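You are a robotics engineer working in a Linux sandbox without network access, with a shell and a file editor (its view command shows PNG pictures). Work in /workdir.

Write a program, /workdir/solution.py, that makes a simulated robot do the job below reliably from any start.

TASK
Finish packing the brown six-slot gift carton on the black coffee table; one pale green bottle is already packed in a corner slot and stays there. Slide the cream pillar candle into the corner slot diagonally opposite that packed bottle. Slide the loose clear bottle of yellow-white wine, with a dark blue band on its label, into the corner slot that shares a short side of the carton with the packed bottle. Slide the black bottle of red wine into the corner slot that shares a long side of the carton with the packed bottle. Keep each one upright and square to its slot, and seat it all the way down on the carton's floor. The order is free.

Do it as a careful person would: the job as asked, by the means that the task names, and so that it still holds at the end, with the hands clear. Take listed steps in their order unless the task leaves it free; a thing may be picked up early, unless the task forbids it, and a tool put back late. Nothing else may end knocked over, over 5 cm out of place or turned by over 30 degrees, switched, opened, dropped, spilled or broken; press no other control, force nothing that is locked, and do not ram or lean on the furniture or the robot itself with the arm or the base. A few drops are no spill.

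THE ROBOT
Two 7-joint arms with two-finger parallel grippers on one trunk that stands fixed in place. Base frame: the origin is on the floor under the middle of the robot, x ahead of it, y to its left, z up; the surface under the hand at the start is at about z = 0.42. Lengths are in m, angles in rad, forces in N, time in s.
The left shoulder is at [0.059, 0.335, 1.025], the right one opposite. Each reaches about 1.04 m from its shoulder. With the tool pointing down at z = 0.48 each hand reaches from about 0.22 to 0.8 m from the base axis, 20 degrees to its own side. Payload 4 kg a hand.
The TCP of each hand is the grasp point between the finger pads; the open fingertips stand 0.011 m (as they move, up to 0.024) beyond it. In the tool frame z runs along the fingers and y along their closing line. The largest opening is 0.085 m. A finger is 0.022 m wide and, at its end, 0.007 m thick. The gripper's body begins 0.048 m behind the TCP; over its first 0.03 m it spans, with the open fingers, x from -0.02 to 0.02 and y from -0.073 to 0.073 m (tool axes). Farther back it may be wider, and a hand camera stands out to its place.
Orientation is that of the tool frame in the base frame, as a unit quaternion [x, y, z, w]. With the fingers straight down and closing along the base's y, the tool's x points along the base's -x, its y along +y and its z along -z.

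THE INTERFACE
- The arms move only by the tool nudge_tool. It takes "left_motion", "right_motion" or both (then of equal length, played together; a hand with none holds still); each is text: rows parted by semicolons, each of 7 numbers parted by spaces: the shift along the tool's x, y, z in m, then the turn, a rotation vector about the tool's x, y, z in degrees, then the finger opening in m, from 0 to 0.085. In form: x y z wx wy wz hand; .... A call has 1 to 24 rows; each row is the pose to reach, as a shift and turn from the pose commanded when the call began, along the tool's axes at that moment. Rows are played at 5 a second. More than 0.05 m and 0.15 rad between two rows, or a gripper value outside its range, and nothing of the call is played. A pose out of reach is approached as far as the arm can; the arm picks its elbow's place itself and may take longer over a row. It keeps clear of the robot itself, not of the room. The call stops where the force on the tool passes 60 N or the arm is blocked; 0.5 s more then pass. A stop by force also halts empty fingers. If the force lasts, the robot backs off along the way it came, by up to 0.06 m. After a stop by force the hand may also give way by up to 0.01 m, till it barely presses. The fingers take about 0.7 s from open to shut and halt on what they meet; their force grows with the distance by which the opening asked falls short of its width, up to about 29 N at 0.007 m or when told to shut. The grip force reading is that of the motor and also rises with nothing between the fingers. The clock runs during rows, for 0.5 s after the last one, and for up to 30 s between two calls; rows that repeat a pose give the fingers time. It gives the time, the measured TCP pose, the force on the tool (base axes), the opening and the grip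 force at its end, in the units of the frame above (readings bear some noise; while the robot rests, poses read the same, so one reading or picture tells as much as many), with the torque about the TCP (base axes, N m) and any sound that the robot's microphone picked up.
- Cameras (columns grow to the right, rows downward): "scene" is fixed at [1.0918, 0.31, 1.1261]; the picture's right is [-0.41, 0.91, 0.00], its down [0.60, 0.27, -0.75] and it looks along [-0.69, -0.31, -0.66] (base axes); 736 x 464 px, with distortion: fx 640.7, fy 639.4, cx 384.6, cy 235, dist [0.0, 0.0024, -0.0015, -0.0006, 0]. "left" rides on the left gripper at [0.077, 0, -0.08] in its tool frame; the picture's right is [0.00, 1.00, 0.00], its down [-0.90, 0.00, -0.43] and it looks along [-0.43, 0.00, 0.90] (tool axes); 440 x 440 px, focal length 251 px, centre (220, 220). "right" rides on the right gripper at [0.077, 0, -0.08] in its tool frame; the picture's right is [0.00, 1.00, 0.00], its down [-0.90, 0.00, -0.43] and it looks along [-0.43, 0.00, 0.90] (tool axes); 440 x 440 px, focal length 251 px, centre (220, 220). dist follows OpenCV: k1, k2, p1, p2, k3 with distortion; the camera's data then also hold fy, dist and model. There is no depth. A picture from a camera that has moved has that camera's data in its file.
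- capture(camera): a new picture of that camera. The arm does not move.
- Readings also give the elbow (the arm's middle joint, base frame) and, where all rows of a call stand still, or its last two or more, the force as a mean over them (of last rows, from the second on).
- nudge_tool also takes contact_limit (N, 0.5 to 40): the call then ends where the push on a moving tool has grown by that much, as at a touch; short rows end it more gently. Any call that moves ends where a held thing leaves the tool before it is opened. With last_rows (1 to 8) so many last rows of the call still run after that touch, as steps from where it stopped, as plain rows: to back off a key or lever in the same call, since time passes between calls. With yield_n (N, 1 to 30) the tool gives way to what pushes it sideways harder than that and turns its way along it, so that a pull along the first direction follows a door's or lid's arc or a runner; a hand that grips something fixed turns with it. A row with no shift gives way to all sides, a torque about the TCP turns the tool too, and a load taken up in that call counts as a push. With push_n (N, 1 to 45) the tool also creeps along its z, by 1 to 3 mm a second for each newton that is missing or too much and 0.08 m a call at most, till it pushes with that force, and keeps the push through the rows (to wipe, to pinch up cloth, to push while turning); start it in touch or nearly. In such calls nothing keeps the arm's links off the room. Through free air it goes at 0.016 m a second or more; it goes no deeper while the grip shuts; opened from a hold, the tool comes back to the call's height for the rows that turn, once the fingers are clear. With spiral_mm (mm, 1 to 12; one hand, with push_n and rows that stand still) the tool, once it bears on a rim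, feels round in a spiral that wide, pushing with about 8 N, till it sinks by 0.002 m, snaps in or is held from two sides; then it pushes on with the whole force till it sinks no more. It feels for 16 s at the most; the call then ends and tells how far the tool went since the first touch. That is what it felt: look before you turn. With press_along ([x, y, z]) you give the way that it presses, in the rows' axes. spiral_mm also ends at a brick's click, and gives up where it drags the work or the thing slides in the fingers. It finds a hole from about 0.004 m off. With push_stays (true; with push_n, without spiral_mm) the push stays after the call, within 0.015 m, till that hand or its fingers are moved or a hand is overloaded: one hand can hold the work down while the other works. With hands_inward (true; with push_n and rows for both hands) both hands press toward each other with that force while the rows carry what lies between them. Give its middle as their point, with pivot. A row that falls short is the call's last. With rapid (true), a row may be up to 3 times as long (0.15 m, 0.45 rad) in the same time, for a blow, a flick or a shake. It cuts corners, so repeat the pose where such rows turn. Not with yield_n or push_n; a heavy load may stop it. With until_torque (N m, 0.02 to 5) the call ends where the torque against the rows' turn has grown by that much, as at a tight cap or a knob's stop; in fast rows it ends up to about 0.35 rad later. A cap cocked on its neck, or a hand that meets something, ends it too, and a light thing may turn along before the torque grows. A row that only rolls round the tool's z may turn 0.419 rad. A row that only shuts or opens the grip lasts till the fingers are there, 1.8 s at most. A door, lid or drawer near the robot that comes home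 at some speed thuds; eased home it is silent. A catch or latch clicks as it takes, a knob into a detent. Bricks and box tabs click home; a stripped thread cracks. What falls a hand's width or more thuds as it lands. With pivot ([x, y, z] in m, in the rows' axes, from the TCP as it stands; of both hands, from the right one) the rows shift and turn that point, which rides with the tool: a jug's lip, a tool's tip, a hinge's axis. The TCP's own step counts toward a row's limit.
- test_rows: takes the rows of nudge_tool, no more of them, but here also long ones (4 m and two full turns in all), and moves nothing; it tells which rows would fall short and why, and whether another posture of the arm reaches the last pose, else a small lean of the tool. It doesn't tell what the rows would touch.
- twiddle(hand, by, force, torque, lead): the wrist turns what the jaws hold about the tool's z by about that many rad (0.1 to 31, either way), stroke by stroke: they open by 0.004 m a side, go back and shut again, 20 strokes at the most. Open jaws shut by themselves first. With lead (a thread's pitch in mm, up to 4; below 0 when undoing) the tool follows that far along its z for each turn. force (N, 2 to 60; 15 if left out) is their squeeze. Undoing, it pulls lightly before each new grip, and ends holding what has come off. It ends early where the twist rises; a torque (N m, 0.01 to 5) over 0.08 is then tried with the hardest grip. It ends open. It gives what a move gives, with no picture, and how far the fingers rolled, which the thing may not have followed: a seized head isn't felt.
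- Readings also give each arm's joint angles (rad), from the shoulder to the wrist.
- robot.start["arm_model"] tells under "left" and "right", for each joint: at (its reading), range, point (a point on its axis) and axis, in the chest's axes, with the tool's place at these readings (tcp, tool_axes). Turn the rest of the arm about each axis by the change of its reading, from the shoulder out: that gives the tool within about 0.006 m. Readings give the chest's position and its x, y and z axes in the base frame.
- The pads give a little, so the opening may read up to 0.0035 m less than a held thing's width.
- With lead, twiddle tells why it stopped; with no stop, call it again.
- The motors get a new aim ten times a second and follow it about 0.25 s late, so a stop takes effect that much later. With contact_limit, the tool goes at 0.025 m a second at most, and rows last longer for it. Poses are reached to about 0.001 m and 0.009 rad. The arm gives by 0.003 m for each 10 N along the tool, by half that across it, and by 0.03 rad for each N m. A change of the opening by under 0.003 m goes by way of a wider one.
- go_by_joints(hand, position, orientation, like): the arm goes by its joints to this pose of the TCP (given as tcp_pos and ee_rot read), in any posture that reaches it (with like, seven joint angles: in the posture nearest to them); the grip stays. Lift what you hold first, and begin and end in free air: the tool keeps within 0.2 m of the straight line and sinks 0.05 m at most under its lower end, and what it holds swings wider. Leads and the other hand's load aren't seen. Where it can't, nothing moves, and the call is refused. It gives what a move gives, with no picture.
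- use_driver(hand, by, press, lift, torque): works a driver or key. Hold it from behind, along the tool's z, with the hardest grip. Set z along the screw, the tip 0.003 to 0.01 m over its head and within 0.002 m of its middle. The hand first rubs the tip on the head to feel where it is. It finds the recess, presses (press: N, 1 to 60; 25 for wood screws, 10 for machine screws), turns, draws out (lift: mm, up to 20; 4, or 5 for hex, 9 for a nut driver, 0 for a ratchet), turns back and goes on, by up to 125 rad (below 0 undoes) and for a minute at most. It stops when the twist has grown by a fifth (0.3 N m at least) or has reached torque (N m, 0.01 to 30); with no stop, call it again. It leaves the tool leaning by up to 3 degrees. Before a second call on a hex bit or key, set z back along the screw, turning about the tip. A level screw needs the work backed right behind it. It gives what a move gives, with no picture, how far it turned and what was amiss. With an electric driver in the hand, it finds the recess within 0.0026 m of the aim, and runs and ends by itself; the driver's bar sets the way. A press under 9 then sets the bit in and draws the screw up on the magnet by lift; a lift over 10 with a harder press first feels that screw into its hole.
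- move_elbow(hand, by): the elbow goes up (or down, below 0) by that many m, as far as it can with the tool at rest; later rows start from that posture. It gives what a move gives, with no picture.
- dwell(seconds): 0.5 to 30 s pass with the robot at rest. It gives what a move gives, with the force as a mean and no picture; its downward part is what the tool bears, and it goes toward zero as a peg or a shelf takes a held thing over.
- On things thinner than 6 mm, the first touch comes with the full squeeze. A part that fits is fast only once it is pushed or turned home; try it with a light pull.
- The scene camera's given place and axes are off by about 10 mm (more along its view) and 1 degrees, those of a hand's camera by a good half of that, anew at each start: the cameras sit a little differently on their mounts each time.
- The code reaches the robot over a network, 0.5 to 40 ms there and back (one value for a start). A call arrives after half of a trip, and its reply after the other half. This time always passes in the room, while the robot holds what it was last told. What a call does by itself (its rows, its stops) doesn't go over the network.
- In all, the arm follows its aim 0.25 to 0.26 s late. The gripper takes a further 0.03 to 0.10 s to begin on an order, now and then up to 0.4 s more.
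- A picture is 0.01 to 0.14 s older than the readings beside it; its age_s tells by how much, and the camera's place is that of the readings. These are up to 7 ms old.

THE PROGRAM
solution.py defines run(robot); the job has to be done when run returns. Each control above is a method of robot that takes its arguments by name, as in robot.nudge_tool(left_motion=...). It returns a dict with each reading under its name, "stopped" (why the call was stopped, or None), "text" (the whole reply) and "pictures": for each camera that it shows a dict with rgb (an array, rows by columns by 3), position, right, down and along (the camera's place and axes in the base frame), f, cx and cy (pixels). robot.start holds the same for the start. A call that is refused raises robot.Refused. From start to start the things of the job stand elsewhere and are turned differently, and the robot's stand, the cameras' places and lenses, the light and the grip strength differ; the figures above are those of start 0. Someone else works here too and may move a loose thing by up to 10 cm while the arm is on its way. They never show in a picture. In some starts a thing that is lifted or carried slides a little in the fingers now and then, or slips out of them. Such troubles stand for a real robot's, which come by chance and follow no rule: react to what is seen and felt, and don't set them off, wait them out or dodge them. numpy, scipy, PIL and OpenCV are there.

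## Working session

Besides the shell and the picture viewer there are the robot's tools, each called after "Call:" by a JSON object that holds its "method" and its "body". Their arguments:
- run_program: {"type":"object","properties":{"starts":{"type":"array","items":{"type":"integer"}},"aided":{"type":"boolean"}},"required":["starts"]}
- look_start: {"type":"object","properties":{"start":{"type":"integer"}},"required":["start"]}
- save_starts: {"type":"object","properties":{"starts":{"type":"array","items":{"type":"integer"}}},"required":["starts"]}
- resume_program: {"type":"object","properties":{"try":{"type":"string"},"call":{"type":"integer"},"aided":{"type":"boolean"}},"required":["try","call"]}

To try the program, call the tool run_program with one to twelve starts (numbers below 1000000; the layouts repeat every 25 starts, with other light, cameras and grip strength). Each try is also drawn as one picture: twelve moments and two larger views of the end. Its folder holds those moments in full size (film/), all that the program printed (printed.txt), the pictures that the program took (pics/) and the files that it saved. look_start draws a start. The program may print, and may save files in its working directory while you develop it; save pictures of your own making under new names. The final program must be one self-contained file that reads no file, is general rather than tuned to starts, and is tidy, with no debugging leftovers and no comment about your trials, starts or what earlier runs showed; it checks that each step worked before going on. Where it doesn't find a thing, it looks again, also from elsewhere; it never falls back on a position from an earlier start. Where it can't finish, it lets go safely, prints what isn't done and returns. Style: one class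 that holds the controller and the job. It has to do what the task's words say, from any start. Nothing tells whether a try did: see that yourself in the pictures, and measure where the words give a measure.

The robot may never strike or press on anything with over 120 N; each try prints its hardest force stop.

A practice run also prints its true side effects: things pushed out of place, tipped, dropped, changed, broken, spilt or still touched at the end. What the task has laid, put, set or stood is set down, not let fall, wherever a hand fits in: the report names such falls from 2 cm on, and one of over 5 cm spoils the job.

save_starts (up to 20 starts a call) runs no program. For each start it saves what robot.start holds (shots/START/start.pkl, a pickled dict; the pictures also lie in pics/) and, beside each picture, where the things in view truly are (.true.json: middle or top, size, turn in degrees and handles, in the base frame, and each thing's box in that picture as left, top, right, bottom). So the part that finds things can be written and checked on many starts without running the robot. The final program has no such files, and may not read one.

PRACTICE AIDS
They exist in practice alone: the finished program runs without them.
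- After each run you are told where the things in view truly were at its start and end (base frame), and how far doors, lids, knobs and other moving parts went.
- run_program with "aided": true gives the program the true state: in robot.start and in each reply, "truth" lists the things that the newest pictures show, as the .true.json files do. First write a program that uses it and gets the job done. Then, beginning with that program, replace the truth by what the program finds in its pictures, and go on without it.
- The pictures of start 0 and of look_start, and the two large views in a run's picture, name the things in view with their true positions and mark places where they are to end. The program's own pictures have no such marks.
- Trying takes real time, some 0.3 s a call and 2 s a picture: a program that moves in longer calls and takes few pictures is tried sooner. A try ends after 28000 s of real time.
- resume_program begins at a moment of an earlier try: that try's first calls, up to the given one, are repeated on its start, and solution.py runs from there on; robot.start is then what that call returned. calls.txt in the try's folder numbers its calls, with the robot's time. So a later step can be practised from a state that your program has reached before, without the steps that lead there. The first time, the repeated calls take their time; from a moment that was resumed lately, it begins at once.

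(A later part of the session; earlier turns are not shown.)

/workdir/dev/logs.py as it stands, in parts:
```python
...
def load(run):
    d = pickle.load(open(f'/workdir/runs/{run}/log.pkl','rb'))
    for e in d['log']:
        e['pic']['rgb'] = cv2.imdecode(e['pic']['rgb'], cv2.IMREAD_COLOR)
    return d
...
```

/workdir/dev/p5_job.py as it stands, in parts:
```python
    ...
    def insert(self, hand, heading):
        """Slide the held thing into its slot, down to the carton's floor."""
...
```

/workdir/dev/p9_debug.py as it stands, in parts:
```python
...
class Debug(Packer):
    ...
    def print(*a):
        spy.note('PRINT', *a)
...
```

Call:
{"method": "run_program", "body": {"starts": [0,1,3,5,6,7], "aided": true}}

```text
start 0: the program ran to its end; ended at 251 s after 148 calls; force stops 0; side effects: none; picture: runs/008_start0/film.png
truly, at the start (base frame, m): pillar candle middle [0.453, 0.287, 0.507], turned 28.0 degrees; white wine bottle middle [0.717, 0.246, 0.568], turned -154.0 degrees; red wine bottle middle [0.318, 0.066, 0.565], turned -54.0 degrees; white wine bottle middle [0.579, -0.156, 0.572], turned 90.0 degrees; party carton middle [0.627, -0.06, 0.5], turned 90.0 degrees; guest book middle [0.747, -0.375, 0.437], turned 90.0 degrees
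truly, at the end (base frame, m): pillar candle middle [0.675, 0.037, 0.511], turned -17.0 degrees; white wine bottle middle [0.673, -0.155, 0.572], turned 95.0 degrees; red wine bottle middle [0.577, 0.037, 0.569], turned -41.0 degrees
candle left tilt 10 | red left tilt 0 | white left tilt 20 | white right tilt 10 | Not packed: []

start 1: the program ran to its end; ended at 257 s after 148 calls; force stops 0; side effects: none; picture: runs/008_start1/film.png
truly, at the start (base frame, m): pillar candle middle [0.421, -0.049, 0.507], turned 175.0 degrees; party carton third slot top [0.664, -0.064, 0.424], turned 90.0 degrees; white wine bottle middle [0.686, 0.204, 0.568], turned 90.0 degrees; red wine bottle middle [0.464, 0.177, 0.565], turned -50.0 degrees; white wine bottle middle [0.568, -0.256, 0.572], turned 90.0 degrees; party carton middle [0.616, -0.16, 0.5], turned 90.0 degrees; guest book middle [0.736, -0.475, 0.437], turned 90.0 degrees
truly, at the end (base frame, m): pillar candle middle [0.669, -0.062, 0.511], turned -180.0 degrees; white wine bottle middle [0.664, -0.259, 0.572], turned -3.0 degrees; red wine bottle middle [0.568, -0.066, 0.569], turned -43.0 degrees
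candle right tilt 10 | red right tilt 20 | white left tilt 20 | white right tilt 10 | Not packed: []

start 3: the program ran to its end; ended at 234 s after 136 calls; force stops 0; side effects: none; picture: runs/008_start3/film.png
truly, at the start (base frame, m): pillar candle middle [0.507, 0.235, 0.507], turned -75.0 degrees; white wine bottle middle [0.746, 0.288, 0.568], turned -178.0 degrees; party carton first slot top [0.586, -0.156, 0.424], turned 90.0 degrees; red wine bottle middle [0.375, 0.234, 0.565], turned 112.0 degrees; white wine bottle middle [0.49, -0.156, 0.572], turned 90.0 degrees; party carton middle [0.538, -0.06, 0.5], turned 90.0 degrees; guest book middle [0.658, -0.375, 0.437], turned 90.0 degrees
truly, at the end (base frame, m): pillar candle middle [0.586, 0.036, 0.511], turned -108.0 degrees; white wine bottle middle [0.586, -0.156, 0.572], turned 11.0 degrees; red wine bottle middle [0.491, 0.037, 0.569], turned 95.0 degrees
candle left tilt 0 | red left tilt 0 | white left tilt 30 | white right tilt 20 | Not packed: []

start 5: the program ran to its end; ended at 256 s after 139 calls; force stops 0; side effects: none; picture: runs/008_start5/film.png
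truly, at the start (base frame, m): pillar candle middle [0.613, 0.098, 0.507], turned -150.0 degrees; white wine bottle middle [0.746, 0.256, 0.568], turned -161.0 degrees; red wine bottle middle [0.462, 0.287, 0.565], turned -162.0 degrees; white wine bottle middle [0.542, -0.285, 0.572], turned 90.0 degrees; party carton middle [0.59, -0.189, 0.5], turned 90.0 degrees
truly, at the end (base frame, m): pillar candle middle [0.639, -0.093, 0.511], turned -154.0 degrees; white wine bottle middle [0.64, -0.285, 0.572], turned -145.0 degrees; red wine bottle middle [0.542, -0.094, 0.569], turned -146.0 degrees
candle right tilt 20 | white left tilt 30 | white right tilt 10 | red left tilt 20 | Not packed: []

start 6: the program ran to its end; ended at 187 s after 113 calls; force stops 0; side effects: none; picture: runs/008_start6/film.png
truly, at the start (base frame, m): pillar candle middle [0.459, 0.249, 0.507], turned -21.0 degrees; white wine bottle middle [0.702, 0.169, 0.568], turned -86.0 degrees; party carton first slot top [0.588, -0.118, 0.424], turned 90.0 degrees; red wine bottle middle [0.373, 0.095, 0.565], turned 108.0 degrees; white wine bottle middle [0.492, -0.118, 0.572], turned 90.0 degrees; party carton middle [0.54, -0.022, 0.5], turned 90.0 degrees; guest book middle [0.66, -0.337, 0.437], turned 90.0 degrees
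truly, at the end (base frame, m): pillar candle middle [0.588, 0.074, 0.511], turned -54.0 degrees; white wine bottle middle [0.59, -0.119, 0.572], turned -92.0 degrees; red wine bottle middle [0.492, 0.075, 0.569], turned 114.0 degrees
white left tilt 30 | candle left tilt 0 | red left tilt 0 | Not packed: []

start 7: the program ran to its end; ended at 187 s after 113 calls; force stops 0; side effects: none; picture: runs/008_start7/film.png
truly, at the start (base frame, m): pillar candle middle [0.584, 0.227, 0.507], turned -173.0 degrees; white wine bottle middle [0.738, 0.26, 0.568], turned 154.0 degrees; party carton first slot top [0.588, -0.086, 0.424], turned 90.0 degrees; red wine bottle middle [0.327, 0.22, 0.565], turned -180.0 degrees; white wine bottle middle [0.492, -0.086, 0.572], turned 90.0 degrees; party carton middle [0.54, 0.01, 0.5], turned 90.0 degrees; guest book middle [0.66, -0.305, 0.437], turned 90.0 degrees
truly, at the end (base frame, m): pillar candle middle [0.588, 0.107, 0.511], turned -146.0 degrees; white wine bottle middle [0.589, -0.085, 0.572], turned 133.0 degrees; red wine bottle middle [0.493, 0.106, 0.569], turned 176.0 degrees
candle left tilt 0 | white left tilt 30 | red left tilt -10 | Not packed: []
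```

Call:
{"method": "run_program", "body": {"starts": [8,9,10,12,14,36,25,26], "aided": true}}

```text
start 8: the program ran to its end; ended at 239 s after 136 calls; force stops 0; side effects: none; picture: runs/009_start8/film.png
truly, at the start (base frame, m): pillar candle middle [0.417, 0.001, 0.507], turned -101.0 degrees; white wine bottle middle [0.688, 0.175, 0.568], turned -61.0 degrees; red wine bottle middle [0.422, 0.186, 0.565], turned 22.0 degrees; white wine bottle middle [0.542, -0.19, 0.572], turned 90.0 degrees; party carton middle [0.59, -0.094, 0.5], turned 90.0 degrees; guest book middle [0.71, -0.409, 0.437], turned 90.0 degrees
truly, at the end (base frame, m): pillar candle middle [0.639, 0.002, 0.511], turned -79.0 degrees; white wine bottle middle [0.64, -0.191, 0.572], turned -49.0 degrees; red wine bottle middle [0.544, 0.0, 0.569], turned 9.0 degrees
candle right tilt 10 | red left tilt 0 | white left tilt 20 | white right tilt 10 | Not packed: []

start 9: the program ran to its end; ended at 247 s after 141 calls; force stops 0; side effects: none; picture: runs/009_start9/film.png
truly, at the start (base frame, m): pillar candle middle [0.376, 0.095, 0.507], turned -88.0 degrees; white wine bottle middle [0.726, 0.23, 0.568], turned 131.0 degrees; red wine bottle middle [0.518, 0.249, 0.565], turned -172.0 degrees; white wine bottle middle [0.542, -0.135, 0.572], turned 90.0 degrees; party carton middle [0.59, -0.039, 0.5], turned 90.0 degrees; guest book middle [0.71, -0.354, 0.437], turned 90.0 degrees
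truly, at the end (base frame, m): pillar candle middle [0.638, 0.057, 0.511], turned -96.0 degrees; white wine bottle middle [0.638, -0.134, 0.572], turned 121.0 degrees; red wine bottle middle [0.542, 0.057, 0.569], turned 169.0 degrees
candle left tilt 0 | white left tilt 30 | white right tilt 10 | red left tilt 0 | Not packed: []

start 10: the program ran to its end; ended at 240 s after 136 calls; force stops 0; side effects: none; picture: runs/009_start10/film.png
truly, at the start (base frame, m): pillar candle middle [0.352, -0.043, 0.507], turned -109.0 degrees; white wine bottle middle [0.585, 0.185, 0.568], turned 69.0 degrees; red wine bottle middle [0.341, 0.124, 0.565], turned 52.0 degrees; white wine bottle middle [0.492, -0.207, 0.572], turned 90.0 degrees; party carton middle [0.54, -0.111, 0.5], turned 90.0 degrees; guest book middle [0.66, -0.426, 0.437], turned 90.0 degrees
truly, at the end (base frame, m): pillar candle middle [0.587, -0.016, 0.511], turned -101.0 degrees; white wine bottle middle [0.589, -0.207, 0.572], turned 7.0 degrees; red wine bottle middle [0.493, -0.014, 0.569], turned 29.0 degrees
candle left tilt 0 | red right tilt 0 | white left tilt 0 | white right tilt 0 | Not packed: []

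start 12: the program ran to its end; ended at 230 s after 134 calls; force stops 0; side effects: none; picture: runs/009_start12/film.png
truly, at the start (base frame, m): pillar candle middle [0.52, 0.202, 0.507], turned -164.0 degrees; white wine bottle middle [0.661, 0.178, 0.568], turned 140.0 degrees; party carton first slot top [0.538, -0.256, 0.424], turned 90.0 degrees; red wine bottle middle [0.319, 0.103, 0.565], turned -122.0 degrees; white wine bottle middle [0.442, -0.256, 0.572], turned 90.0 degrees; party carton middle [0.49, -0.16, 0.5], turned 90.0 degrees; guest book middle [0.61, -0.475, 0.437], turned 90.0 degrees
truly, at the end (base frame, m): pillar candle middle [0.537, -0.064, 0.511], turned -163.0 degrees; white wine bottle middle [0.535, -0.256, 0.572], turned 86.0 degrees; red wine bottle middle [0.444, -0.065, 0.569], turned -146.0 degrees; party carton sixth slot top [0.442, -0.064, 0.424], turned 90.0 degrees
candle left tilt 0 | white left tilt 10 | white right tilt 0 | red right tilt 0 | Not packed: []

start 14: the program ran to its end; ended at 264 s after 155 calls; force stops 0; side effects: none; picture: runs/009_start14/film.png
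truly, at the start (base frame, m): pillar candle middle [0.573, 0.085, 0.507], turned -76.0 degrees; white wine bottle middle [0.729, 0.203, 0.568], turned -167.0 degrees; red wine bottle middle [0.378, -0.098, 0.565], turned -85.0 degrees; white wine bottle middle [0.542, -0.306, 0.572], turned 90.0 degrees; party carton middle [0.59, -0.21, 0.5], turned 90.0 degrees
truly, at the end (base frame, m): pillar candle middle [0.638, -0.115, 0.511], turned -72.0 degrees; white wine bottle middle [0.64, -0.306, 0.572], turned 78.0 degrees; red wine bottle middle [0.542, -0.114, 0.569], turned -99.0 degrees; party carton sixth slot top [0.542, -0.114, 0.424], turned 90.0 degrees
candle right tilt 10 | white left tilt 30 | Trouble with the white wine bottle: stopped in row 9 (left hand) | white left tilt 30 | white right tilt 10 | red right tilt 0 | Not packed: []

start 36: the program ran to its end; ended at 259 s after 143 calls; force stops 0; side effects: none; picture: runs/009_start36/film.png
truly, at the start (base frame, m): pillar candle middle [0.567, 0.1, 0.507], turned 160.0 degrees; white wine bottle middle [0.862, -0.135, 0.568], turned 95.0 degrees; red wine bottle middle [0.685, 0.13, 0.565], turned 4.0 degrees; white wine bottle middle [0.592, -0.31, 0.572], turned 90.0 degrees; party carton middle [0.64, -0.214, 0.5], turned 90.0 degrees
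truly, at the end (base frame, m): pillar candle middle [0.69, -0.118, 0.511], turned 145.0 degrees; white wine bottle middle [0.688, -0.312, 0.572], turned 78.0 degrees; red wine bottle middle [0.595, -0.12, 0.569], turned -50.0 degrees
candle right tilt 10 | white right tilt 50 | white right tilt 20 | red left tilt 40 | Trouble with the red wine bottle: the red wine bottle is not in  | Not packed: []

start 25: the program ran to its end; ended at 244 s after 136 calls; force stops 0; side effects: none; picture: runs/009_start25/film.png
truly, at the start (base frame, m): pillar candle middle [0.453, 0.287, 0.507], turned 28.0 degrees; white wine bottle middle [0.717, 0.246, 0.568], turned -154.0 degrees; red wine bottle middle [0.318, 0.066, 0.565], turned -54.0 degrees; white wine bottle middle [0.579, -0.156, 0.572], turned 90.0 degrees; party carton middle [0.627, -0.06, 0.5], turned 90.0 degrees; guest book middle [0.747, -0.375, 0.437], turned 90.0 degrees
truly, at the end (base frame, m): pillar candle middle [0.676, 0.036, 0.511], turned -10.0 degrees; white wine bottle middle [0.672, -0.156, 0.572], turned -129.0 degrees; red wine bottle middle [0.58, 0.037, 0.569], turned -39.0 degrees
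candle left tilt 10 | white left tilt 20 | white right tilt 20 | red left tilt 0 | Not packed: []

start 26: the program ran to its end; ended at 153 s after 93 calls; force stops 0; side effects: none; picture: runs/009_start26/film.png
truly, at the start (base frame, m): pillar candle middle [0.421, -0.049, 0.507], turned 175.0 degrees; white wine bottle middle [0.686, 0.204, 0.568], turned 90.0 degrees; red wine bottle middle [0.464, 0.177, 0.565], turned -50.0 degrees; white wine bottle middle [0.568, -0.256, 0.572], turned 90.0 degrees; party carton middle [0.616, -0.16, 0.5], turned 90.0 degrees; guest book middle [0.736, -0.475, 0.437], turned 90.0 degrees
truly, at the end (base frame, m): pillar candle middle [0.664, -0.064, 0.511], turned -180.0 degrees; party carton third slot top [0.664, -0.064, 0.424], turned 90.0 degrees; white wine bottle middle [0.686, 0.204, 0.568], turned 90.0 degrees; party carton first slot top [0.664, -0.256, 0.424], turned 90.0 degrees; red wine bottle middle [0.477, 0.183, 0.565], turned -45.0 degrees; party carton sixth slot top [0.568, -0.064, 0.424], turned 90.0 degrees
candle right tilt 10 | red right tilt 20 | Trouble with the red wine bottle: the red wine bottle does not c | Giving up: stopped in row 7 (right hand): the held thing left th | Not packed: ['white', 'red']
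```

```bash
cd /workdir; short(){ sed -e 's/ q \[[^]]*\]//' | cut -c1-230; }; echo 26; grep -n "" runs/009_start26/trace.txt | sed -n '/LEG red/,$p' | cut -d: -f2- | short
```

```text
26
LEG red right tilt 20 pick 52 place -2 cost 0.72 from [0.464 0.177] spot None {'white': [0.686, 0.204], 'red': [0.464, 0.177]} [ 0.616  -0.16    1.5708]
58 t99.5 R travel<pick [0.4614, 0.1773, 0.9197] h52 t20.0 r0.1 F [0.1, 0.0, -0.1] T [0.01, -0.03, 0.0] g 0.0849 
59 capture right unchanged<pick
60 capture scene unchanged<pick
61 test every row is in reach
62 t101.5 R pick [0.4638, 0.1768, 0.7507] h52 t20.0 r0.1 F [0.9, 0.6, 0.7] T [-0.03, 0.04, -0.02] g 0.0849 
63 capture right pinpoint<pick
64 t104.8 R feel<pick [0.4637, 0.1767, 0.6833] h52 t19.9 r0.1 F [0.5, 0.2, 0.0] T [0.01, 0.01, 0.02] g 0.0849 
65 capture right pinpoint<pick
66 t106.1 R set_fingers<pick [0.4636, 0.1769, 0.6836] h52 t19.9 r0.1 F [-0.29, 0.1, -0.07] T [-0.04, 0.0, 0.02] g 0.0303 
67 t108.2 R rise<pick [0.4636, 0.1762, 0.7306] h52 t19.8 r0.3 F [0.0, 0.0, -6.5] T [-0.03, -0.16, 0.01] g 0.0287 
        true [0.459, 0.17, 0.566] tilt 0 foot 0.42 slid 47
68 t111.5 R rise<pick [0.4642, 0.1756, 1.0188] h52 t19.8 r-0.1 F [1.1, -0.4, -13.0] T [0.06, -0.03, 0.0] g 0.0287 
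        true [0.461, 0.172, 0.854] tilt 1 foot 0.707 slid 48
69 t115.2 R insert [0.5681, -0.0637, 1.0194] h-2 t19.5 r0.2 F [-1.8, 0.2, -12.1] T [0.0, -0.03, 0.01] g 0.0264 
        true [0.562, -0.064, 0.853] tilt 2 foot 0.706 slid 50
70 capture right insert
71 capture scene insert
72 t117.5 R enter_slot<insert [0.5709, -0.0657, 0.8845] h-2 t20.0 r-0.2 F [0.9, 1.1, -13.3] T [0.02, -0.06, -0.03] g 0.0264 
        true [0.566, -0.065, 0.718] tilt 2 foot 0.57 slid 51
73 t118.5 R wrench<enter_slot<insert [0.5705, -0.066, 0.8842] h-2 t19.9 r-0.1 F [-0.04, 0.05, -12.76] T [-0.04, -0.04, 0.0] g 0.0264 
        true [0.565, -0.065, 0.718] tilt 2 foot 0.57 slid 51
74 t121.2 R feel<enter_slot<insert [0.5692, -0.0668, 0.8412] h-2 t19.8 r0.0 F [0.0, 0.3, -12.0] T [-0.08, 0.02, 0.0] g 0.0264 
        true [0.564, -0.066, 0.675] tilt 2 foot 0.527 slid 51
75 t122.3 R feel<enter_slot<insert [0.5661, -0.0626, 0.834] h-2 t19.8 r0.0 F [0.5, -0.2, -12.4] T [-0.01, 0.02, 0.03] g 0.0264 
        true [0.561, -0.062, 0.668] tilt 2 foot 0.52 slid 50
76 t124.4 R feel<enter_slot<insert [0.5673, -0.063, 0.805] h-2 t19.8 r0.0 F [-0.7, -0.6, -11.6] T [-0.03, -0.04, 0.04] g 0.0264 
        true [0.562, -0.063, 0.638] tilt 2 foot 0.491 slid 50
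77 t128.2 R feel<set_down<insert [0.569, -0.0633, 0.7377] h-2 t19.8 r-0.2 F [-0.4, -1.2, -11.4] T [0.11, -0.01, -0.02] g 0.0264 stopped in row 16 (right hand): the force on the tool changed by as mu
        true [0.564, -0.062, 0.571] tilt 2 foot 0.423 slid 51
78 t129.5 R feel<set_down<insert [0.5685, -0.0634, 0.7378] h-1 t19.6 r-0.1 F [0.5, 0.8, -11.2] T [0.21, 0.01, -0.01] g 0.0264 stopped in row 4 (right hand): the force on the tool changed by as muc
        true [0.563, -0.062, 0.571] tilt 3 foot 0.423 slid 51
79 t130.2 R set_down<insert [0.5688, -0.0637, 0.7378] h-1 t19.8 r-0.1 F [0.6, 0.3, -7.6] T [0.18, -0.08, -0.06] g 0.0264 
        true [0.564, -0.062, 0.571] tilt 2 foot 0.423 slid 51
80 t131.2 R wrench<set_down<insert [0.5686, -0.0634, 0.7378] h-1 t19.8 r-0.1 F [0.7, 0.78, -7.05] T [0.21, -0.07, 0.02] g 0.0264 
        true [0.564, -0.062, 0.571] tilt 2 foot 0.423 slid 51
81 t132.6 R feel<set_down<insert [0.5679, -0.0624, 0.7375] h-2 t19.9 r0.2 F [-0.4, -0.2, -7.5] T [0.2, 0.02, -0.02] g 0.0264 stopped in row 4 (right hand): the force on the tool changed by as muc
        true [0.563, -0.062, 0.571] tilt 2 foot 0.423 slid 51
82 t133.3 R set_down<insert [0.5683, -0.0632, 0.7376] h-2 t19.9 r0.1 F [0.3, 0.1, -5.4] T [0.06, -0.01, -0.01] g 0.0264 
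        true [0.564, -0.062, 0.571] tilt 2 foot 0.423 slid 51
83 t134.3 R wrench<set_down<insert [0.568, -0.0632, 0.7376] h-2 t20.0 r0.1 F [0.64, 0.42, -6.23] T [0.0, 0.0, -0.01] g 0.0264 
        true [0.563, -0.062, 0.571] tilt 2 foot 0.423 slid 51
84 t135.8 R feel<set_down<insert [0.5672, -0.0633, 0.7377] h-2 t19.7 r0.1 F [-0.1, 0.6, -7.8] T [0.09, 0.05, -0.02] g 0.0258 stopped in row 5 (right hand): the force on the tool changed by as muc
        true [0.563, -0.062, 0.571] tilt 3 foot 0.423 slid 51
85 t136.5 R set_down<insert [0.568, -0.0637, 0.7377] h-2 t19.9 r0.1 F [0.4, 0.8, -7.1] T [0.05, 0.01, 0.0] g 0.0258 
        true [0.563, -0.062, 0.571] tilt 2 foot 0.423 slid 51
86 t137.5 R wrench<set_down<insert [0.5679, -0.0637, 0.7377] h-2 t19.9 r0.1 F [0.42, 0.37, -6.9] T [0.04, 0.01, -0.01] g 0.0258 
        true [0.563, -0.062, 0.571] tilt 2 foot 0.423 slid 51
87 t138.8 R feel<set_down<insert [0.5683, -0.0632, 0.7377] h-2 t20.2 r0.2 F [-0.2, 0.0, -7.9] T [0.09, 0.04, -0.03] g 0.0258 stopped in row 4 (right hand): the force on the tool changed by as muc
        true [0.563, -0.062, 0.571] tilt 2 foot 0.423 slid 51
88 t139.6 R set_down<insert [0.569, -0.0633, 0.7376] h-2 t20.3 r0.2 F [0.1, 0.9, -7.2] T [0.0, 0.02, 0.0] g 0.0258 
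        true [0.564, -0.062, 0.571] tilt 2 foot 0.423 slid 51
89 t140.6 R wrench<set_down<insert [0.5686, -0.0631, 0.7376] h-2 t20.4 r0.2 F [0.92, -0.04, -6.41] T [0.02, -0.01, -0.01] g 0.0258 
        true [0.563, -0.062, 0.571] tilt 2 foot 0.423 slid 51
PRINT Trouble with the red wine bottle: the red wine bottle does not come to rest
90 t143.5 R rise<stand<free_hands [0.5675, -0.0642, 1.0168] h-2 t20.5 r-0.1 F [0.7, -0.3, -12.7] T [-0.06, -0.05, -0.02] g 0.0258 
        true [0.563, -0.063, 0.85] tilt 2 foot 0.702 slid 51
91 t146.7 R stand<free_hands [0.4633, 0.1772, 1.018] h52 t20.0 r-0.1 F [-0.2, 0.2, -12.5] T [0.03, -0.04, -0.01] g 0.0258 
        true [0.458, 0.174, 0.851] tilt 2 foot 0.703 slid 51
92 t148.6 R stand<free_hands [0.4659, 0.1789, 0.9326] h52 t21.0 r-0.1 F [-0.5, -1.3, -2.2] T [0.1, 0.01, 0.02] g 0.0002 stopped in row 7 (right hand): the held thing left the tool; the comma heard: thud
        true [0.464, 0.183, 0.568] tilt 5 foot 0.418 slid 251
PRINT Giving up: stopped in row 7 (right hand): the held thing left the tool; the commanded pose is now the measured one
93 t153.3 R park [0.4185, -0.5802, 0.9785] h0 t0.0 r-0.1 F [0.4, -0.4, -0.6] T [-0.02, -0.02, -0.03] g 0.0002 
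PRINT Not packed: ['white', 'red']
```

```bash
cd /workdir && short(){ sed -e 's/ q \[[^]]*\]//' | cut -c1-230; }; echo 36; sed -n '/LEG red/,$p' runs/009_start36/trace.txt | short; echo 14;  sed -n '/LEG white/,$p' runs/009_start14/trace.txt | head -28 | short
```

```text
36
LEG red left tilt 40 pick 12 place -40 cost 1.63 from [0.685 0.13 ] spot None {'red': [0.685, 0.13]} [ 0.64   -0.214   1.5708]
116 t216.0 R park<travel<pick [0.4203, -0.5797, 0.9771] h0 t-0.1 r-0.2 F [1.2, -0.3, -0.2] T [0.07, 0.01, -0.01] g 0.0848 
117 t219.5 L travel<pick [0.6314, 0.1483, 0.9209] h-18 t-0.1 r0.1 F [-0.3, 0.6, -0.4] T [0.0, 0.0, -0.05] g 0.0853 
118 t222.1 L travel<pick [0.6847, 0.1309, 0.9201] h12 t39.9 r0.3 F [-0.2, 0.4, 0.0] T [-0.01, 0.01, -0.01] g 0.0853 
119 capture left unchanged<pick
120 capture scene unchanged<pick
121 test every row is in reach
122 t224.1 L pick [0.6866, 0.1274, 0.7505] h12 t39.9 r0.2 F [-0.4, 0.7, 0.1] T [0.02, -0.04, 0.0] g 0.0853 
123 capture left pinpoint<pick
124 t224.8 L pick [0.6851, 0.13, 0.752] h12 t40.2 r-0.2 F [0.0, 0.0, 0.1] T [-0.01, -0.01, 0.0] g 0.0853 
125 t228.2 L feel<pick [0.683, 0.1301, 0.6854] h12 t40.2 r-0.2 F [-0.2, 0.0, 0.4] T [0.04, 0.02, -0.03] g 0.0853 
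126 capture left pinpoint<pick
127 t229.5 L set_fingers<pick [0.6834, 0.1298, 0.6854] h12 t39.9 r0.0 F [0.14, -0.21, 0.19] T [-0.06, 0.1, 0.0] g 0.0302 
128 t232.4 L rise<pick [0.6841, 0.1306, 0.7335] h12 t39.9 r0.0 F [-0.2, 0.9, -12.1] T [-0.01, -0.02, -0.04] g 0.0293 
        true [0.681, 0.131, 0.588] tilt 1 foot 0.441 slid 27
129 t236.1 L rise<pick [0.6848, 0.1331, 1.0187] h12 t39.9 r0.0 F [1.3, -0.3, -13.3] T [-0.03, -0.33, -0.01] g 0.0293 
        true [0.683, 0.133, 0.866] tilt 1 foot 0.72 slid 33
130 t240.0 L insert [0.5901, -0.1158, 1.0207] h-41 t39.5 r0.4 F [-0.4, 0.0, -12.4] T [0.1, 0.06, 0.0] g 0.0293 
        true [0.589, -0.115, 0.864] tilt 1 foot 0.718 slid 37
131 capture left insert
132 capture scene insert
133 t242.4 L enter_slot<insert [0.5933, -0.1184, 0.8871] h-41 t39.6 r-0.1 F [0.2, 0.0, -12.3] T [-0.02, -0.04, 0.02] g 0.0293 
        true [0.592, -0.117, 0.727] tilt 1 foot 0.581 slid 41
134 t243.4 L wrench<enter_slot<insert [0.5932, -0.1183, 0.8871] h-41 t39.6 r-0.0 F [-0.34, 0.1, -12.65] T [0.01, -0.04, -0.02] g 0.0293 
        true [0.592, -0.116, 0.727] tilt 1 foot 0.581 slid 41
135 t247.1 L feel<enter_slot<insert [0.5921, -0.1198, 0.8408] h-41 t39.8 r-0.1 F [-0.1, -0.7, -13.5] T [0.03, 0.03, 0.0] g 0.0293 
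        true [0.591, -0.118, 0.681] tilt 1 foot 0.535 slid 40
136 t248.0 L feel<enter_slot<insert [0.5901, -0.1154, 0.836] h-41 t39.6 r-0.2 F [-0.5, 0.4, -12.7] T [-0.01, 0.0, -0.02] g 0.0293 
        true [0.588, -0.113, 0.676] tilt 1 foot 0.53 slid 41
137 t249.0 L feel<enter_slot<insert [0.5908, -0.1164, 0.8372] h-41 t40.1 r-0.1 F [0.1, 0.4, -0.1] T [0.0, 0.02, 0.0] g 0.0 stopped in row 2 (left hand): the force on the tool changed by as much heard: thud
        true [0.596, -0.12, 0.57] tilt 0 foot 0.424 slid 148
PRINT Trouble with the red wine bottle: the red wine bottle is not in the fingers
138 t251.3 L set_fingers<let_go<free_hands [0.5902, -0.1163, 0.8329] h-41 t40.0 r-0.1 F [0.3, 0.11, -0.14] T [-0.01, 0.01, 0.0] g 0.0851 
        true [0.595, -0.12, 0.569] tilt 0 foot 0.424 slid 143
139 t252.7 L rise<let_go<free_hands [0.5897, -0.1162, 0.8558] h-41 t40.0 r0.4 F [-0.3, -0.2, -0.1] T [0.01, -0.02, 0.0] g 0.0851 
140 capture left 
141 capture scene 
142 t255.1 L straighten<park [0.5162, -0.0544, 0.9182] h-40 t0.1 r0.3 F [0.1, 0.2, -0.8] T [-0.04, 0.01, -0.02] g 0.0851 
143 t259.4 L park [0.4182, 0.5789, 0.9804] h0 t-0.3 r-0.2 F [-0.9, -0.1, 0.0] T [0.03, 0.02, -0.02] g 0.0851 
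PRINT Not packed: []
14
LEG white left tilt 30 pick -11 place -102 cost 1.09 from [0.729 0.203] spot [0.548 0.033] {'white': [0.729, 0.203], 'red': [0.378, -0.098]} [ 0.59   -0.21    1.5708]
58 t102.5 R park<travel<pick [0.4198, -0.5797, 0.9809] h-0 t-0.1 r-0.3 F [-0.1, 0.1, 0.1] T [0.01, 0.0, -0.02] g 0.0853 
59 t105.7 L travel<pick [0.6492, 0.2187, 0.9204] h-11 t-0.2 r0.0 F [-0.8, 0.2, -1.2] T [-0.01, -0.01, -0.02] g 0.0855 
60 t107.8 L travel<pick [0.7265, 0.2038, 0.9195] h-11 t30.2 r0.0 F [-0.4, 0.3, -0.4] T [0.02, -0.04, -0.02] g 0.0855 
61 capture left unchanged<pick
62 capture scene unchanged<pick
63 test every row is in reach
64 t109.7 L pick [0.7259, 0.2011, 0.7549] h-11 t30.2 r0.0 F [-0.1, -0.5, -0.1] T [0.03, 0.0, 0.01] g 0.0855 
65 capture left pinpoint<pick
66 t110.4 L pick [0.7278, 0.2023, 0.7556] h-11 t30.2 r0.0 F [-0.7, 0.1, 0.8] T [0.01, -0.02, -0.01] g 0.0855 
67 t113.8 L feel<pick [0.7304, 0.2045, 0.6906] h-11 t30.1 r0.0 F [0.6, -0.6, 0.4] T [-0.01, 0.02, 0.01] g 0.0855 
68 capture left pinpoint<pick
69 t115.1 L set_fingers<pick [0.7301, 0.204, 0.691] h-11 t30.1 r0.0 F [-0.46, -0.77, 0.19] T [-0.03, 0.03, 0.0] g 0.0295 
70 t117.2 L rise<pick [0.7325, 0.202, 0.7382] h-11 t30.2 r0.1 F [0.8, -2.0, -0.2] T [-0.1, -0.02, -0.05] g 0.029 
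        true [0.731, 0.202, 0.568] tilt 0 foot 0.42 slid 47
71 t119.3 L rise<pick [0.7346, 0.2019, 0.9028] h-11 t30.3 r0.0 F [-0.9, 0.9, 0.1] T [-0.04, -0.12, 0.01] g 0.0 stopped in row 9 (left hand): the held thing left the tool; the comman
        true [0.732, 0.203, 0.568] tilt 0 foot 0.42 slid 212
PRINT Trouble with the white wine bottle: stopped in row 9 (left hand): the held thing left the tool; the commanded pose is now the measured one
72 t120.8 L set_fingers<let_go<free_hands [0.7348, 0.2015, 0.9032] h-11 t30.3 r-0.0 F [-0.17, -0.26, 0.3] T [0.02, 0.01, 0.0] g 0.0848 
        true [0.732, 0.203, 0.568] tilt 0 foot 0.42 slid 212
73 capture left 
74 capture scene 
LEG white left tilt 30 pick -11 place -102 cost 1.14 from [0.732 0.203] spot [0.548 0.033] {'white': [0.732, 0.203], 'red': [0.378, -0.098]} [ 0.59   -0.21    1.5708]
75 t122.5 L travel<pick [0.7303, 0.2033, 0.9223] h-11 t29.7 r-0.0 F [-1.0, 0.7, -0.3] T [-0.02, -0.06, 0.0] g 0.0848 
76 capture left unchanged<pick
77 capture scene unchanged<pick
78 test every row is in reach
79 t124.4 L pick [0.7324, 0.2035, 0.7559] h-11 t29.7 r-0.0 F [0.1, 0.3, -0.3] T [0.01, 0.02, 0.01] g 0.0848 
```

```bash
cd /workdir && cat > dev/slides.py <<'EOF'
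import re,glob,sys
for f in sorted(sum([glob.glob('/workdir/runs/%s*/trace.txt'%a) for a in sys.argv[1:]],[])):
    L=open(f).read().split('\n'); out=[]
    for i,l in enumerate(L):
        if l.startswith('LEG'): out.append('\n   '+' '.join(l.split()[1:5])+':'); last=None
        m=re.search(r'tilt (\d+) foot \S+ slid (-?\d+)',l)
        if m:
            s=int(m.group(2)); tag=L[i-1].split()[3].split('<')[0]
            if last is None or abs(s-last)>1: out.append('%s %d(t%s)'%(tag,s,m.group(1))); last=s
        if 'set_fingers<pick' in l: out.append('gap'+re.search(r' g (\S+)',l).group(1))
    print(f.split('/')[-2],' '.join(out))
EOF
python dev/slides.py 007 008 009; python - <<'EOF'
import sys; sys.path.insert(0,'/workdir/dev')
import pickle,glob
for f in sorted(glob.glob('/workdir/runs/00[789]*/log.pkl')):
    d=pickle.load(open(f,'rb'))
    print(f.split('/')[-2],[(e['cam'][0], e['reading'][e['cam']+'_grip_force']) for e in d['log'] if e['tag']=='insert' and e['cam']!='scene'])
EOF
```

```text
007_start11 
   candle right tilt 10: gap0.0748 rise 1(t0) 
   white right tilt 50: gap0.0295 rise 0(t0) 
   white right tilt 20: gap0.0299 rise 0(t0) set_fingers -2(t0) 
   red left tilt 40: gap0.0302 rise 0(t0) set_fingers -3(t0)
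007_start13 
   candle left tilt 0: gap0.0746 rise 2(t0) feel 7(t0) 
   white left tilt 40: gap0.0293 rise 0(t0) set_fingers -2(t0) 
   red left tilt 0: gap0.0311 rise 0(t0)
007_start4 
   candle left tilt 10: gap0.0755 rise 0(t0) insert 6(t0) 
   red right tilt 0: gap0.0305 rise 0(t0) insert 3(t0) set_fingers 1(t0) 
   white left tilt 50: gap0.0292 rise 0(t0) 
   white right tilt 0: gap0.0299 rise 0(t0)
008_start0 
   candle left tilt 10: gap0.0756 rise 0(t0) insert 7(t1) 
   red left tilt 0: gap0.0302 rise 25(t0) insert 30(t0) set_fingers 28(t0) 
   white left tilt 20: gap0.0293 rise 1(t0) stand 8(t0) 
   white right tilt 10: gap0.0292 rise 0(t0) insert 7(t0) feel 14(t0) feel 18(t0)
008_start1 
   candle right tilt 10: gap0.075 rise 1(t0) enter_slot 3(t0) feel 8(t0) 
   red right tilt 20: gap0.0305 rise 0(t0) rise 3(t0) insert 10(t1) set_fingers 8(t0) 
   white left tilt 20: gap0.0293 rise 0(t0) 
   white right tilt 10: gap0.0293 rise 1(t0) feel 7(t0) set_fingers 5(t0)
008_start3 
   candle left tilt 0: gap0.0749 rise 0(t1) feel 7(t0) 
   red left tilt 0: gap0.0311 rise -1(t0) insert 1(t1) 
   white left tilt 30: gap0.0291 rise 31(t1) stand 34(t1) 
   white right tilt 20: gap0.0296 rise 0(t0) insert 5(t0)
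008_start5 
   candle right tilt 20: gap0.0755 rise 0(t0) set_fingers -3(t0) 
   white left tilt 30: gap0.0295 rise 1(t0) 
   white right tilt 10: gap0.0296 rise 1(t0) 
   red left tilt 20: gap0.0303 rise -1(t0) enter_slot 1(t0) set_fingers -2(t0)
008_start6 
   white left tilt 30: gap0.0297 rise 1(t0) set_fingers -2(t0) 
   candle left tilt 0: gap0.0742 rise 0(t0) 
   red left tilt 0: gap0.0305 rise 0(t0)
008_start7 
   candle left tilt 0: gap0.0753 rise 0(t0) 
   white left tilt 30: gap0.0293 rise 0(t0) 
   red left tilt -10: gap0.0307 rise 0(t0)
009_start10 
   candle left tilt 0: gap0.0755 rise 0(t0) 
   red right tilt 0: gap0.0308 rise 0(t0) 
   white left tilt 0: gap0.0298 rise 0(t0) 
   white right tilt 0: gap0.0298 rise 1(t0) set_fingers -1(t0)
009_start12 
   candle left tilt 0: gap0.0751 rise 1(t0) set_fingers -1(t0) 
   white left tilt 10: gap0.0297 rise 0(t0) 
   white right tilt 0: gap0.0294 rise 1(t0) set_fingers -1(t0) 
   red right tilt 0: gap0.0308 rise 0(t0)
009_start14 
   candle right tilt 10: gap0.0747 rise 1(t0) rise 4(t0) 
   white left tilt 30: gap0.0295 rise 47(t0) rise 212(t0) 
   white left tilt 30: gap0.03 rise 0(t0) stand 6(t0) feel 12(t0) feel 17(t0) 
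   white right tilt 10: gap0.0295 rise 1(t1) 
   red right tilt 0: gap0.0304 rise 0(t0) enter_slot 6(t0)
009_start25 
   candle left tilt 10: gap0.0756 rise 0(t0) 
   white left tilt 20: gap0.0292 rise -1(t0) 
   white right tilt 20: gap0.0295 rise -1(t0) insert 1(t1) set_fingers -2(t0) 
   red left tilt 0: gap0.0306 rise 0(t0)
009_start26 
   candle right tilt 10: gap0.0753 rise 0(t0) insert 4(t0) 
   red right tilt 20: gap0.0303 rise 47(t0) insert 50(t2) stand 251(t5)
009_start36 
   candle right tilt 10: gap0.0747 rise 0(t0) set_fingers -2(t0) 
   white right tilt 50: gap0.0291 rise 0(t0) feel 4(t0) 
   white right tilt 20: gap0.0297 rise 0(t0) rise 3(t0) insert 8(t0) 
   red left tilt 40: gap0.0302 rise 27(t1) rise 33(t1) insert 37(t1) enter_slot 41(t1) feel 148(t0) set_fingers 143(t0)
009_start8 
   candle right tilt 10: gap0.0756 rise 0(t0) set_fingers -2(t0) 
   red left tilt 0: gap0.0306 rise 0(t0) rise 4(t0) insert 8(t1) wrench 6(t0) 
   white left tilt 20: gap0.0296 rise 30(t0) feel 33(t1) 
   white right tilt 10: gap0.0295 rise 1(t0) insert 3(t1) set_fingers 1(t0)
009_start9 
   candle left tilt 0: gap0.0753 rise 0(t0) 
   white left tilt 30: gap0.0297 rise 0(t0) 
   white right tilt 10: gap0.0294 rise 0(t0) 
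   red left tilt 0: gap0.0311 rise 0(t0)
007_start11 [('r', 33.5), ('r', 33.9), ('l', 33.4)]
007_start13 [('l', 31.8), ('l', 32.7), ('l', 32.2)]
007_start4 [('l', 29.3), ('r', 29.7), ('r', 29.8)]
008_start0 [('l', 26.1), ('l', 28.4), ('r', 28.9)]
008_start1 [('r', 37.6), ('r', 37.9), ('r', 38.4)]
008_start3 [('l', 38.5), ('l', 39.1), ('r', 38.6)]
008_start5 [('r', 20.2), ('r', 20.1), ('l', 19.6)]
008_start6 [('l', 31.8), ('l', 31.5), ('l', 31.7)]
008_start7 [('l', 24.0), ('l', 23.9), ('l', 23.3)]
009_start10 [('l', 32.6), ('r', 33.1), ('r', 32.6)]
009_start12 [('l', 31.2), ('r', 32.3), ('r', 31.6)]
009_start14 [('r', 30.3), ('r', 30.9), ('r', 31.0)]
009_start25 [('l', 23.3), ('r', 23.4), ('l', 24.6)]
009_start26 [('r', 38.9), ('r', 40.0)]
009_start36 [('r', 34.8), ('r', 35.8), ('l', 36.2)]
009_start8 [('r', 31.6), ('l', 32.1), ('r', 31.9)]
009_start9 [('l', 33.4), ('r', 33.7), ('l', 34.2)]
```

```bash
cd /workdir && short(){ sed -e 's/ q \[[^]]*\]//' | cut -c1-200; }; for s in 0 1; do echo == $s; grep -n -A14 -B3 "enter_slot.*stopped" runs/008_start$s/trace.txt | head -44 | short; done; grep -c stopped runs/00[89]*/trace.txt
```

```text
== 0
173-        true [0.672, -0.153, 0.76] tilt 0 foot 0.612 slid 8
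174-122 t211.6 R wrench<enter_slot<insert [0.6734, -0.1527, 0.8895] h16 t9.6 r-0.1 F [0.06, -0.19, -12.03] T [0.02, -0.03, 0.02] g 0.0292 
175-        true [0.671, -0.153, 0.76] tilt 0 foot 0.612 slid 8
176:123 t212.8 R feel<enter_slot<insert [0.6736, -0.153, 0.8808] h16 t9.8 r-0.1 F [0.4, -0.2, -13.2] T [0.02, -0.04, 0.03] g 0.0292 stopped in row 4 (right hand): the force on the tool changed by as m
177-        true [0.671, -0.153, 0.745] tilt 0 foot 0.597 slid 14
178-124 t213.8 R enter_slot<insert [0.6735, -0.1523, 0.8784] h16 t9.6 r-0.1 F [-0.6, 0.5, -11.8] T [0.03, -0.05, 0.0] g 0.0292 
179-        true [0.671, -0.153, 0.743] tilt 0 foot 0.595 slid 14
180-125 t214.8 R wrench<enter_slot<insert [0.6736, -0.1523, 0.8783] h16 t9.6 r-0.1 F [0.02, 0.14, -12.2] T [-0.01, -0.03, 0.0] g 0.0292 
181-        true [0.672, -0.153, 0.743] tilt 0 foot 0.595 slid 14
182-126 t216.0 R enter_slot<insert [0.6738, -0.1536, 0.8906] h16 t9.8 r-0.1 F [0.0, -0.3, -12.4] T [0.01, -0.04, -0.01] g 0.0292 
183-        true [0.672, -0.154, 0.755] tilt 0 foot 0.607 slid 14
184-127 t216.9 R enter_slot<insert [0.6733, -0.1486, 0.8897] h16 t9.5 r-0.1 F [-0.5, -0.4, -11.8] T [0.01, -0.03, -0.01] g 0.0292 
185-        true [0.671, -0.149, 0.755] tilt 0 foot 0.606 slid 14
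186-128 t217.9 R wrench<enter_slot<insert [0.6736, -0.1485, 0.8901] h16 t9.6 r-0.1 F [0.09, 0.41, -11.77] T [0.04, -0.07, 0.01] g 0.0292 
187-        true [0.672, -0.149, 0.755] tilt 0 foot 0.607 slid 14
188-129 t220.7 R feel<enter_slot<insert [0.6739, -0.1506, 0.8464] h16 t9.7 r0.2 F [0.2, 0.5, -12.1] T [0.05, -0.07, -0.01] g 0.0292 
189-        true [0.672, -0.151, 0.711] tilt 0 foot 0.563 slid 14
190-130 t221.6 R feel<enter_slot<insert [0.6757, -0.1533, 0.8404] h16 t9.5 r0.2 F [0.1, 0.7, -13.3] T [-0.02, 0.02, -0.02] g 0.0292 
191-        true [0.674, -0.154, 0.705] tilt 0 foot 0.557 slid 14
192:131 t223.3 R feel<enter_slot<insert [0.6756, -0.1535, 0.8247] h16 t9.6 r0.1 F [-0.3, -0.3, -11.1] T [-0.01, -0.06, 0.01] g 0.0292 stopped in row 6 (right hand): the force on the tool changed by as
193-        true [0.673, -0.154, 0.685] tilt 0 foot 0.537 slid 18
194-132 t224.2 R enter_slot<insert [0.6763, -0.1538, 0.8223] h16 t9.6 r0.2 F [-0.1, -0.7, -11.8] T [0.02, -0.03, 0.0] g 0.0292 
195-        true [0.674, -0.155, 0.683] tilt 0 foot 0.534 slid 19
196-133 t225.3 R wrench<enter_slot<insert [0.6762, -0.1536, 0.8219] h16 t9.6 r0.2 F [-0.12, 0.08, -12.22] T [0.0, -0.02, -0.03] g 0.0292 
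197-        true [0.674, -0.154, 0.682] tilt 0 foot 0.534 slid 18
198-134 t226.4 R enter_slot<insert [0.675, -0.1525, 0.8348] h16 t10.0 r0.1 F [-0.2, 0.4, -12.6] T [0.02, -0.04, 0.01] g 0.0292 
199-        true [0.674, -0.153, 0.695] tilt 0 foot 0.547 slid 18
200-135 t227.2 R enter_slot<insert [0.6746, -0.1577, 0.8355] h16 t10.0 r0.1 F [-0.2, 0.3, -11.9] T [-0.01, -0.02, 0.01] g 0.0292 
201-        true [0.673, -0.158, 0.696] tilt 0 foot 0.548 slid 18
202-136 t228.2 R wrench<enter_slot<insert [0.6746, -0.1577, 0.8356] h16 t10.0 r0.1 F [-0.35, 0.1, -12.21] T [-0.02, -0.01, 0.03] g 0.0292 
203-        true [0.673, -0.158, 0.696] tilt 0 foot 0.548 slid 18
204-137 t229.5 R feel<enter_slot<insert [0.6729, -0.1539, 0.8462] h16 t9.8 r0.1 F [-0.5, -0.9, -12.4] T [0.04, 0.03, -0.01] g 0.0292 
205-        true [0.671, -0.154, 0.707] tilt 0 foot 0.559 slid 18
206-138 t230.5 R feel<enter_slot<insert [0.6758, -0.1559, 0.8397] h16 t9.7 r-0.2 F [0.8, 0.2, -11.2] T [-0.01, -0.01, 0.05] g 0.0292 
== 1
58-        true [0.664, -0.065, 0.703] tilt 0 foot 0.615 slid 3
59-46 t77.3 R wrench<enter_slot<insert [0.6634, -0.0659, 0.7755] h45 t9.9 r-0.2 F [-0.2, -0.32, -6.86] T [-0.03, 0.01, 0.0] g 0.0748 
60-        true [0.664, -0.065, 0.703] tilt 0 foot 0.615 slid 4
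61:47 t80.2 R feel<enter_slot<insert [0.6623, -0.0655, 0.7373] h45 t9.9 r-0.2 F [0.9, 0.6, -6.8] T [0.0, -0.01, -0.04] g 0.0748 stopped in row 11 (right hand): the force on the tool changed by as mu
62-        true [0.662, -0.065, 0.661] tilt 0 foot 0.573 slid 8
63-48 t81.2 R enter_slot<insert [0.6623, -0.0668, 0.7352] h45 t9.9 r0.3 F [-0.6, -0.3, -6.9] T [-0.04, -0.01, 0.0] g 0.0748 
64-        true [0.663, -0.067, 0.658] tilt 0 foot 0.571 slid 7
65-49 t82.2 R wrench<enter_slot<insert [0.6621, -0.0666, 0.735] h45 t9.9 r0.3 F [0.33, -0.12, -6.91] T [0.0, 0.01, -0.01] g 0.0748 
66-        true [0.663, -0.067, 0.658] tilt 0 foot 0.571 slid 7
67-50 t83.3 R enter_slot<insert [0.6621, -0.0654, 0.7473] h45 t9.9 r0.3 F [1.1, 0.4, -6.4] T [0.0, -0.04, -0.01] g 0.0748 
68-        true [0.663, -0.065, 0.671] tilt 0 foot 0.583 slid 8
69-51 t84.1 R enter_slot<insert [0.6657, -0.0645, 0.7464] h45 t9.9 r0.3 F [-0.1, 0.1, -5.5] T [-0.01, 0.0, 0.01] g 0.0748 
70-        true [0.666, -0.064, 0.67] tilt 0 foot 0.582 slid 8
71-52 t85.1 R wrench<enter_slot<insert [0.6657, -0.0648, 0.7466] h45 t9.9 r0.3 F [-0.12, -0.13, -6.83] T [0.0, -0.02, -0.01] g 0.0748 
72-        true [0.666, -0.065, 0.67] tilt 0 foot 0.582 slid 8
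73-53 t86.4 R feel<enter_slot<insert [0.6661, -0.067, 0.734] h45 t9.8 r-0.2 F [1.0, -0.1, -6.8] T [-0.02, 0.01, 0.0] g 0.0748 
74-        true [0.666, -0.067, 0.658] tilt 0 foot 0.57 slid 7
75-54 t87.6 R feel<enter_slot<insert [0.6684, -0.0641, 0.7273] h45 t9.8 r-0.2 F [-1.0, -0.1, -6.5] T [0.01, 0.01, 0.03] g 0.0748 
runs/008_start0/trace.txt:7
runs/008_start1/trace.txt:7
runs/008_start3/trace.txt:5
runs/008_start5/trace.txt:4
runs/008_start6/trace.txt:3
runs/008_start7/trace.txt:3
runs/009_start10/trace.txt:4
runs/009_start12/trace.txt:4
runs/009_start14/trace.txt:7
runs/009_start25/trace.txt:4
runs/009_start26/trace.txt:8
runs/009_start36/trace.txt:5
runs/009_start8/trace.txt:5
runs/009_start9/trace.txt:5
```

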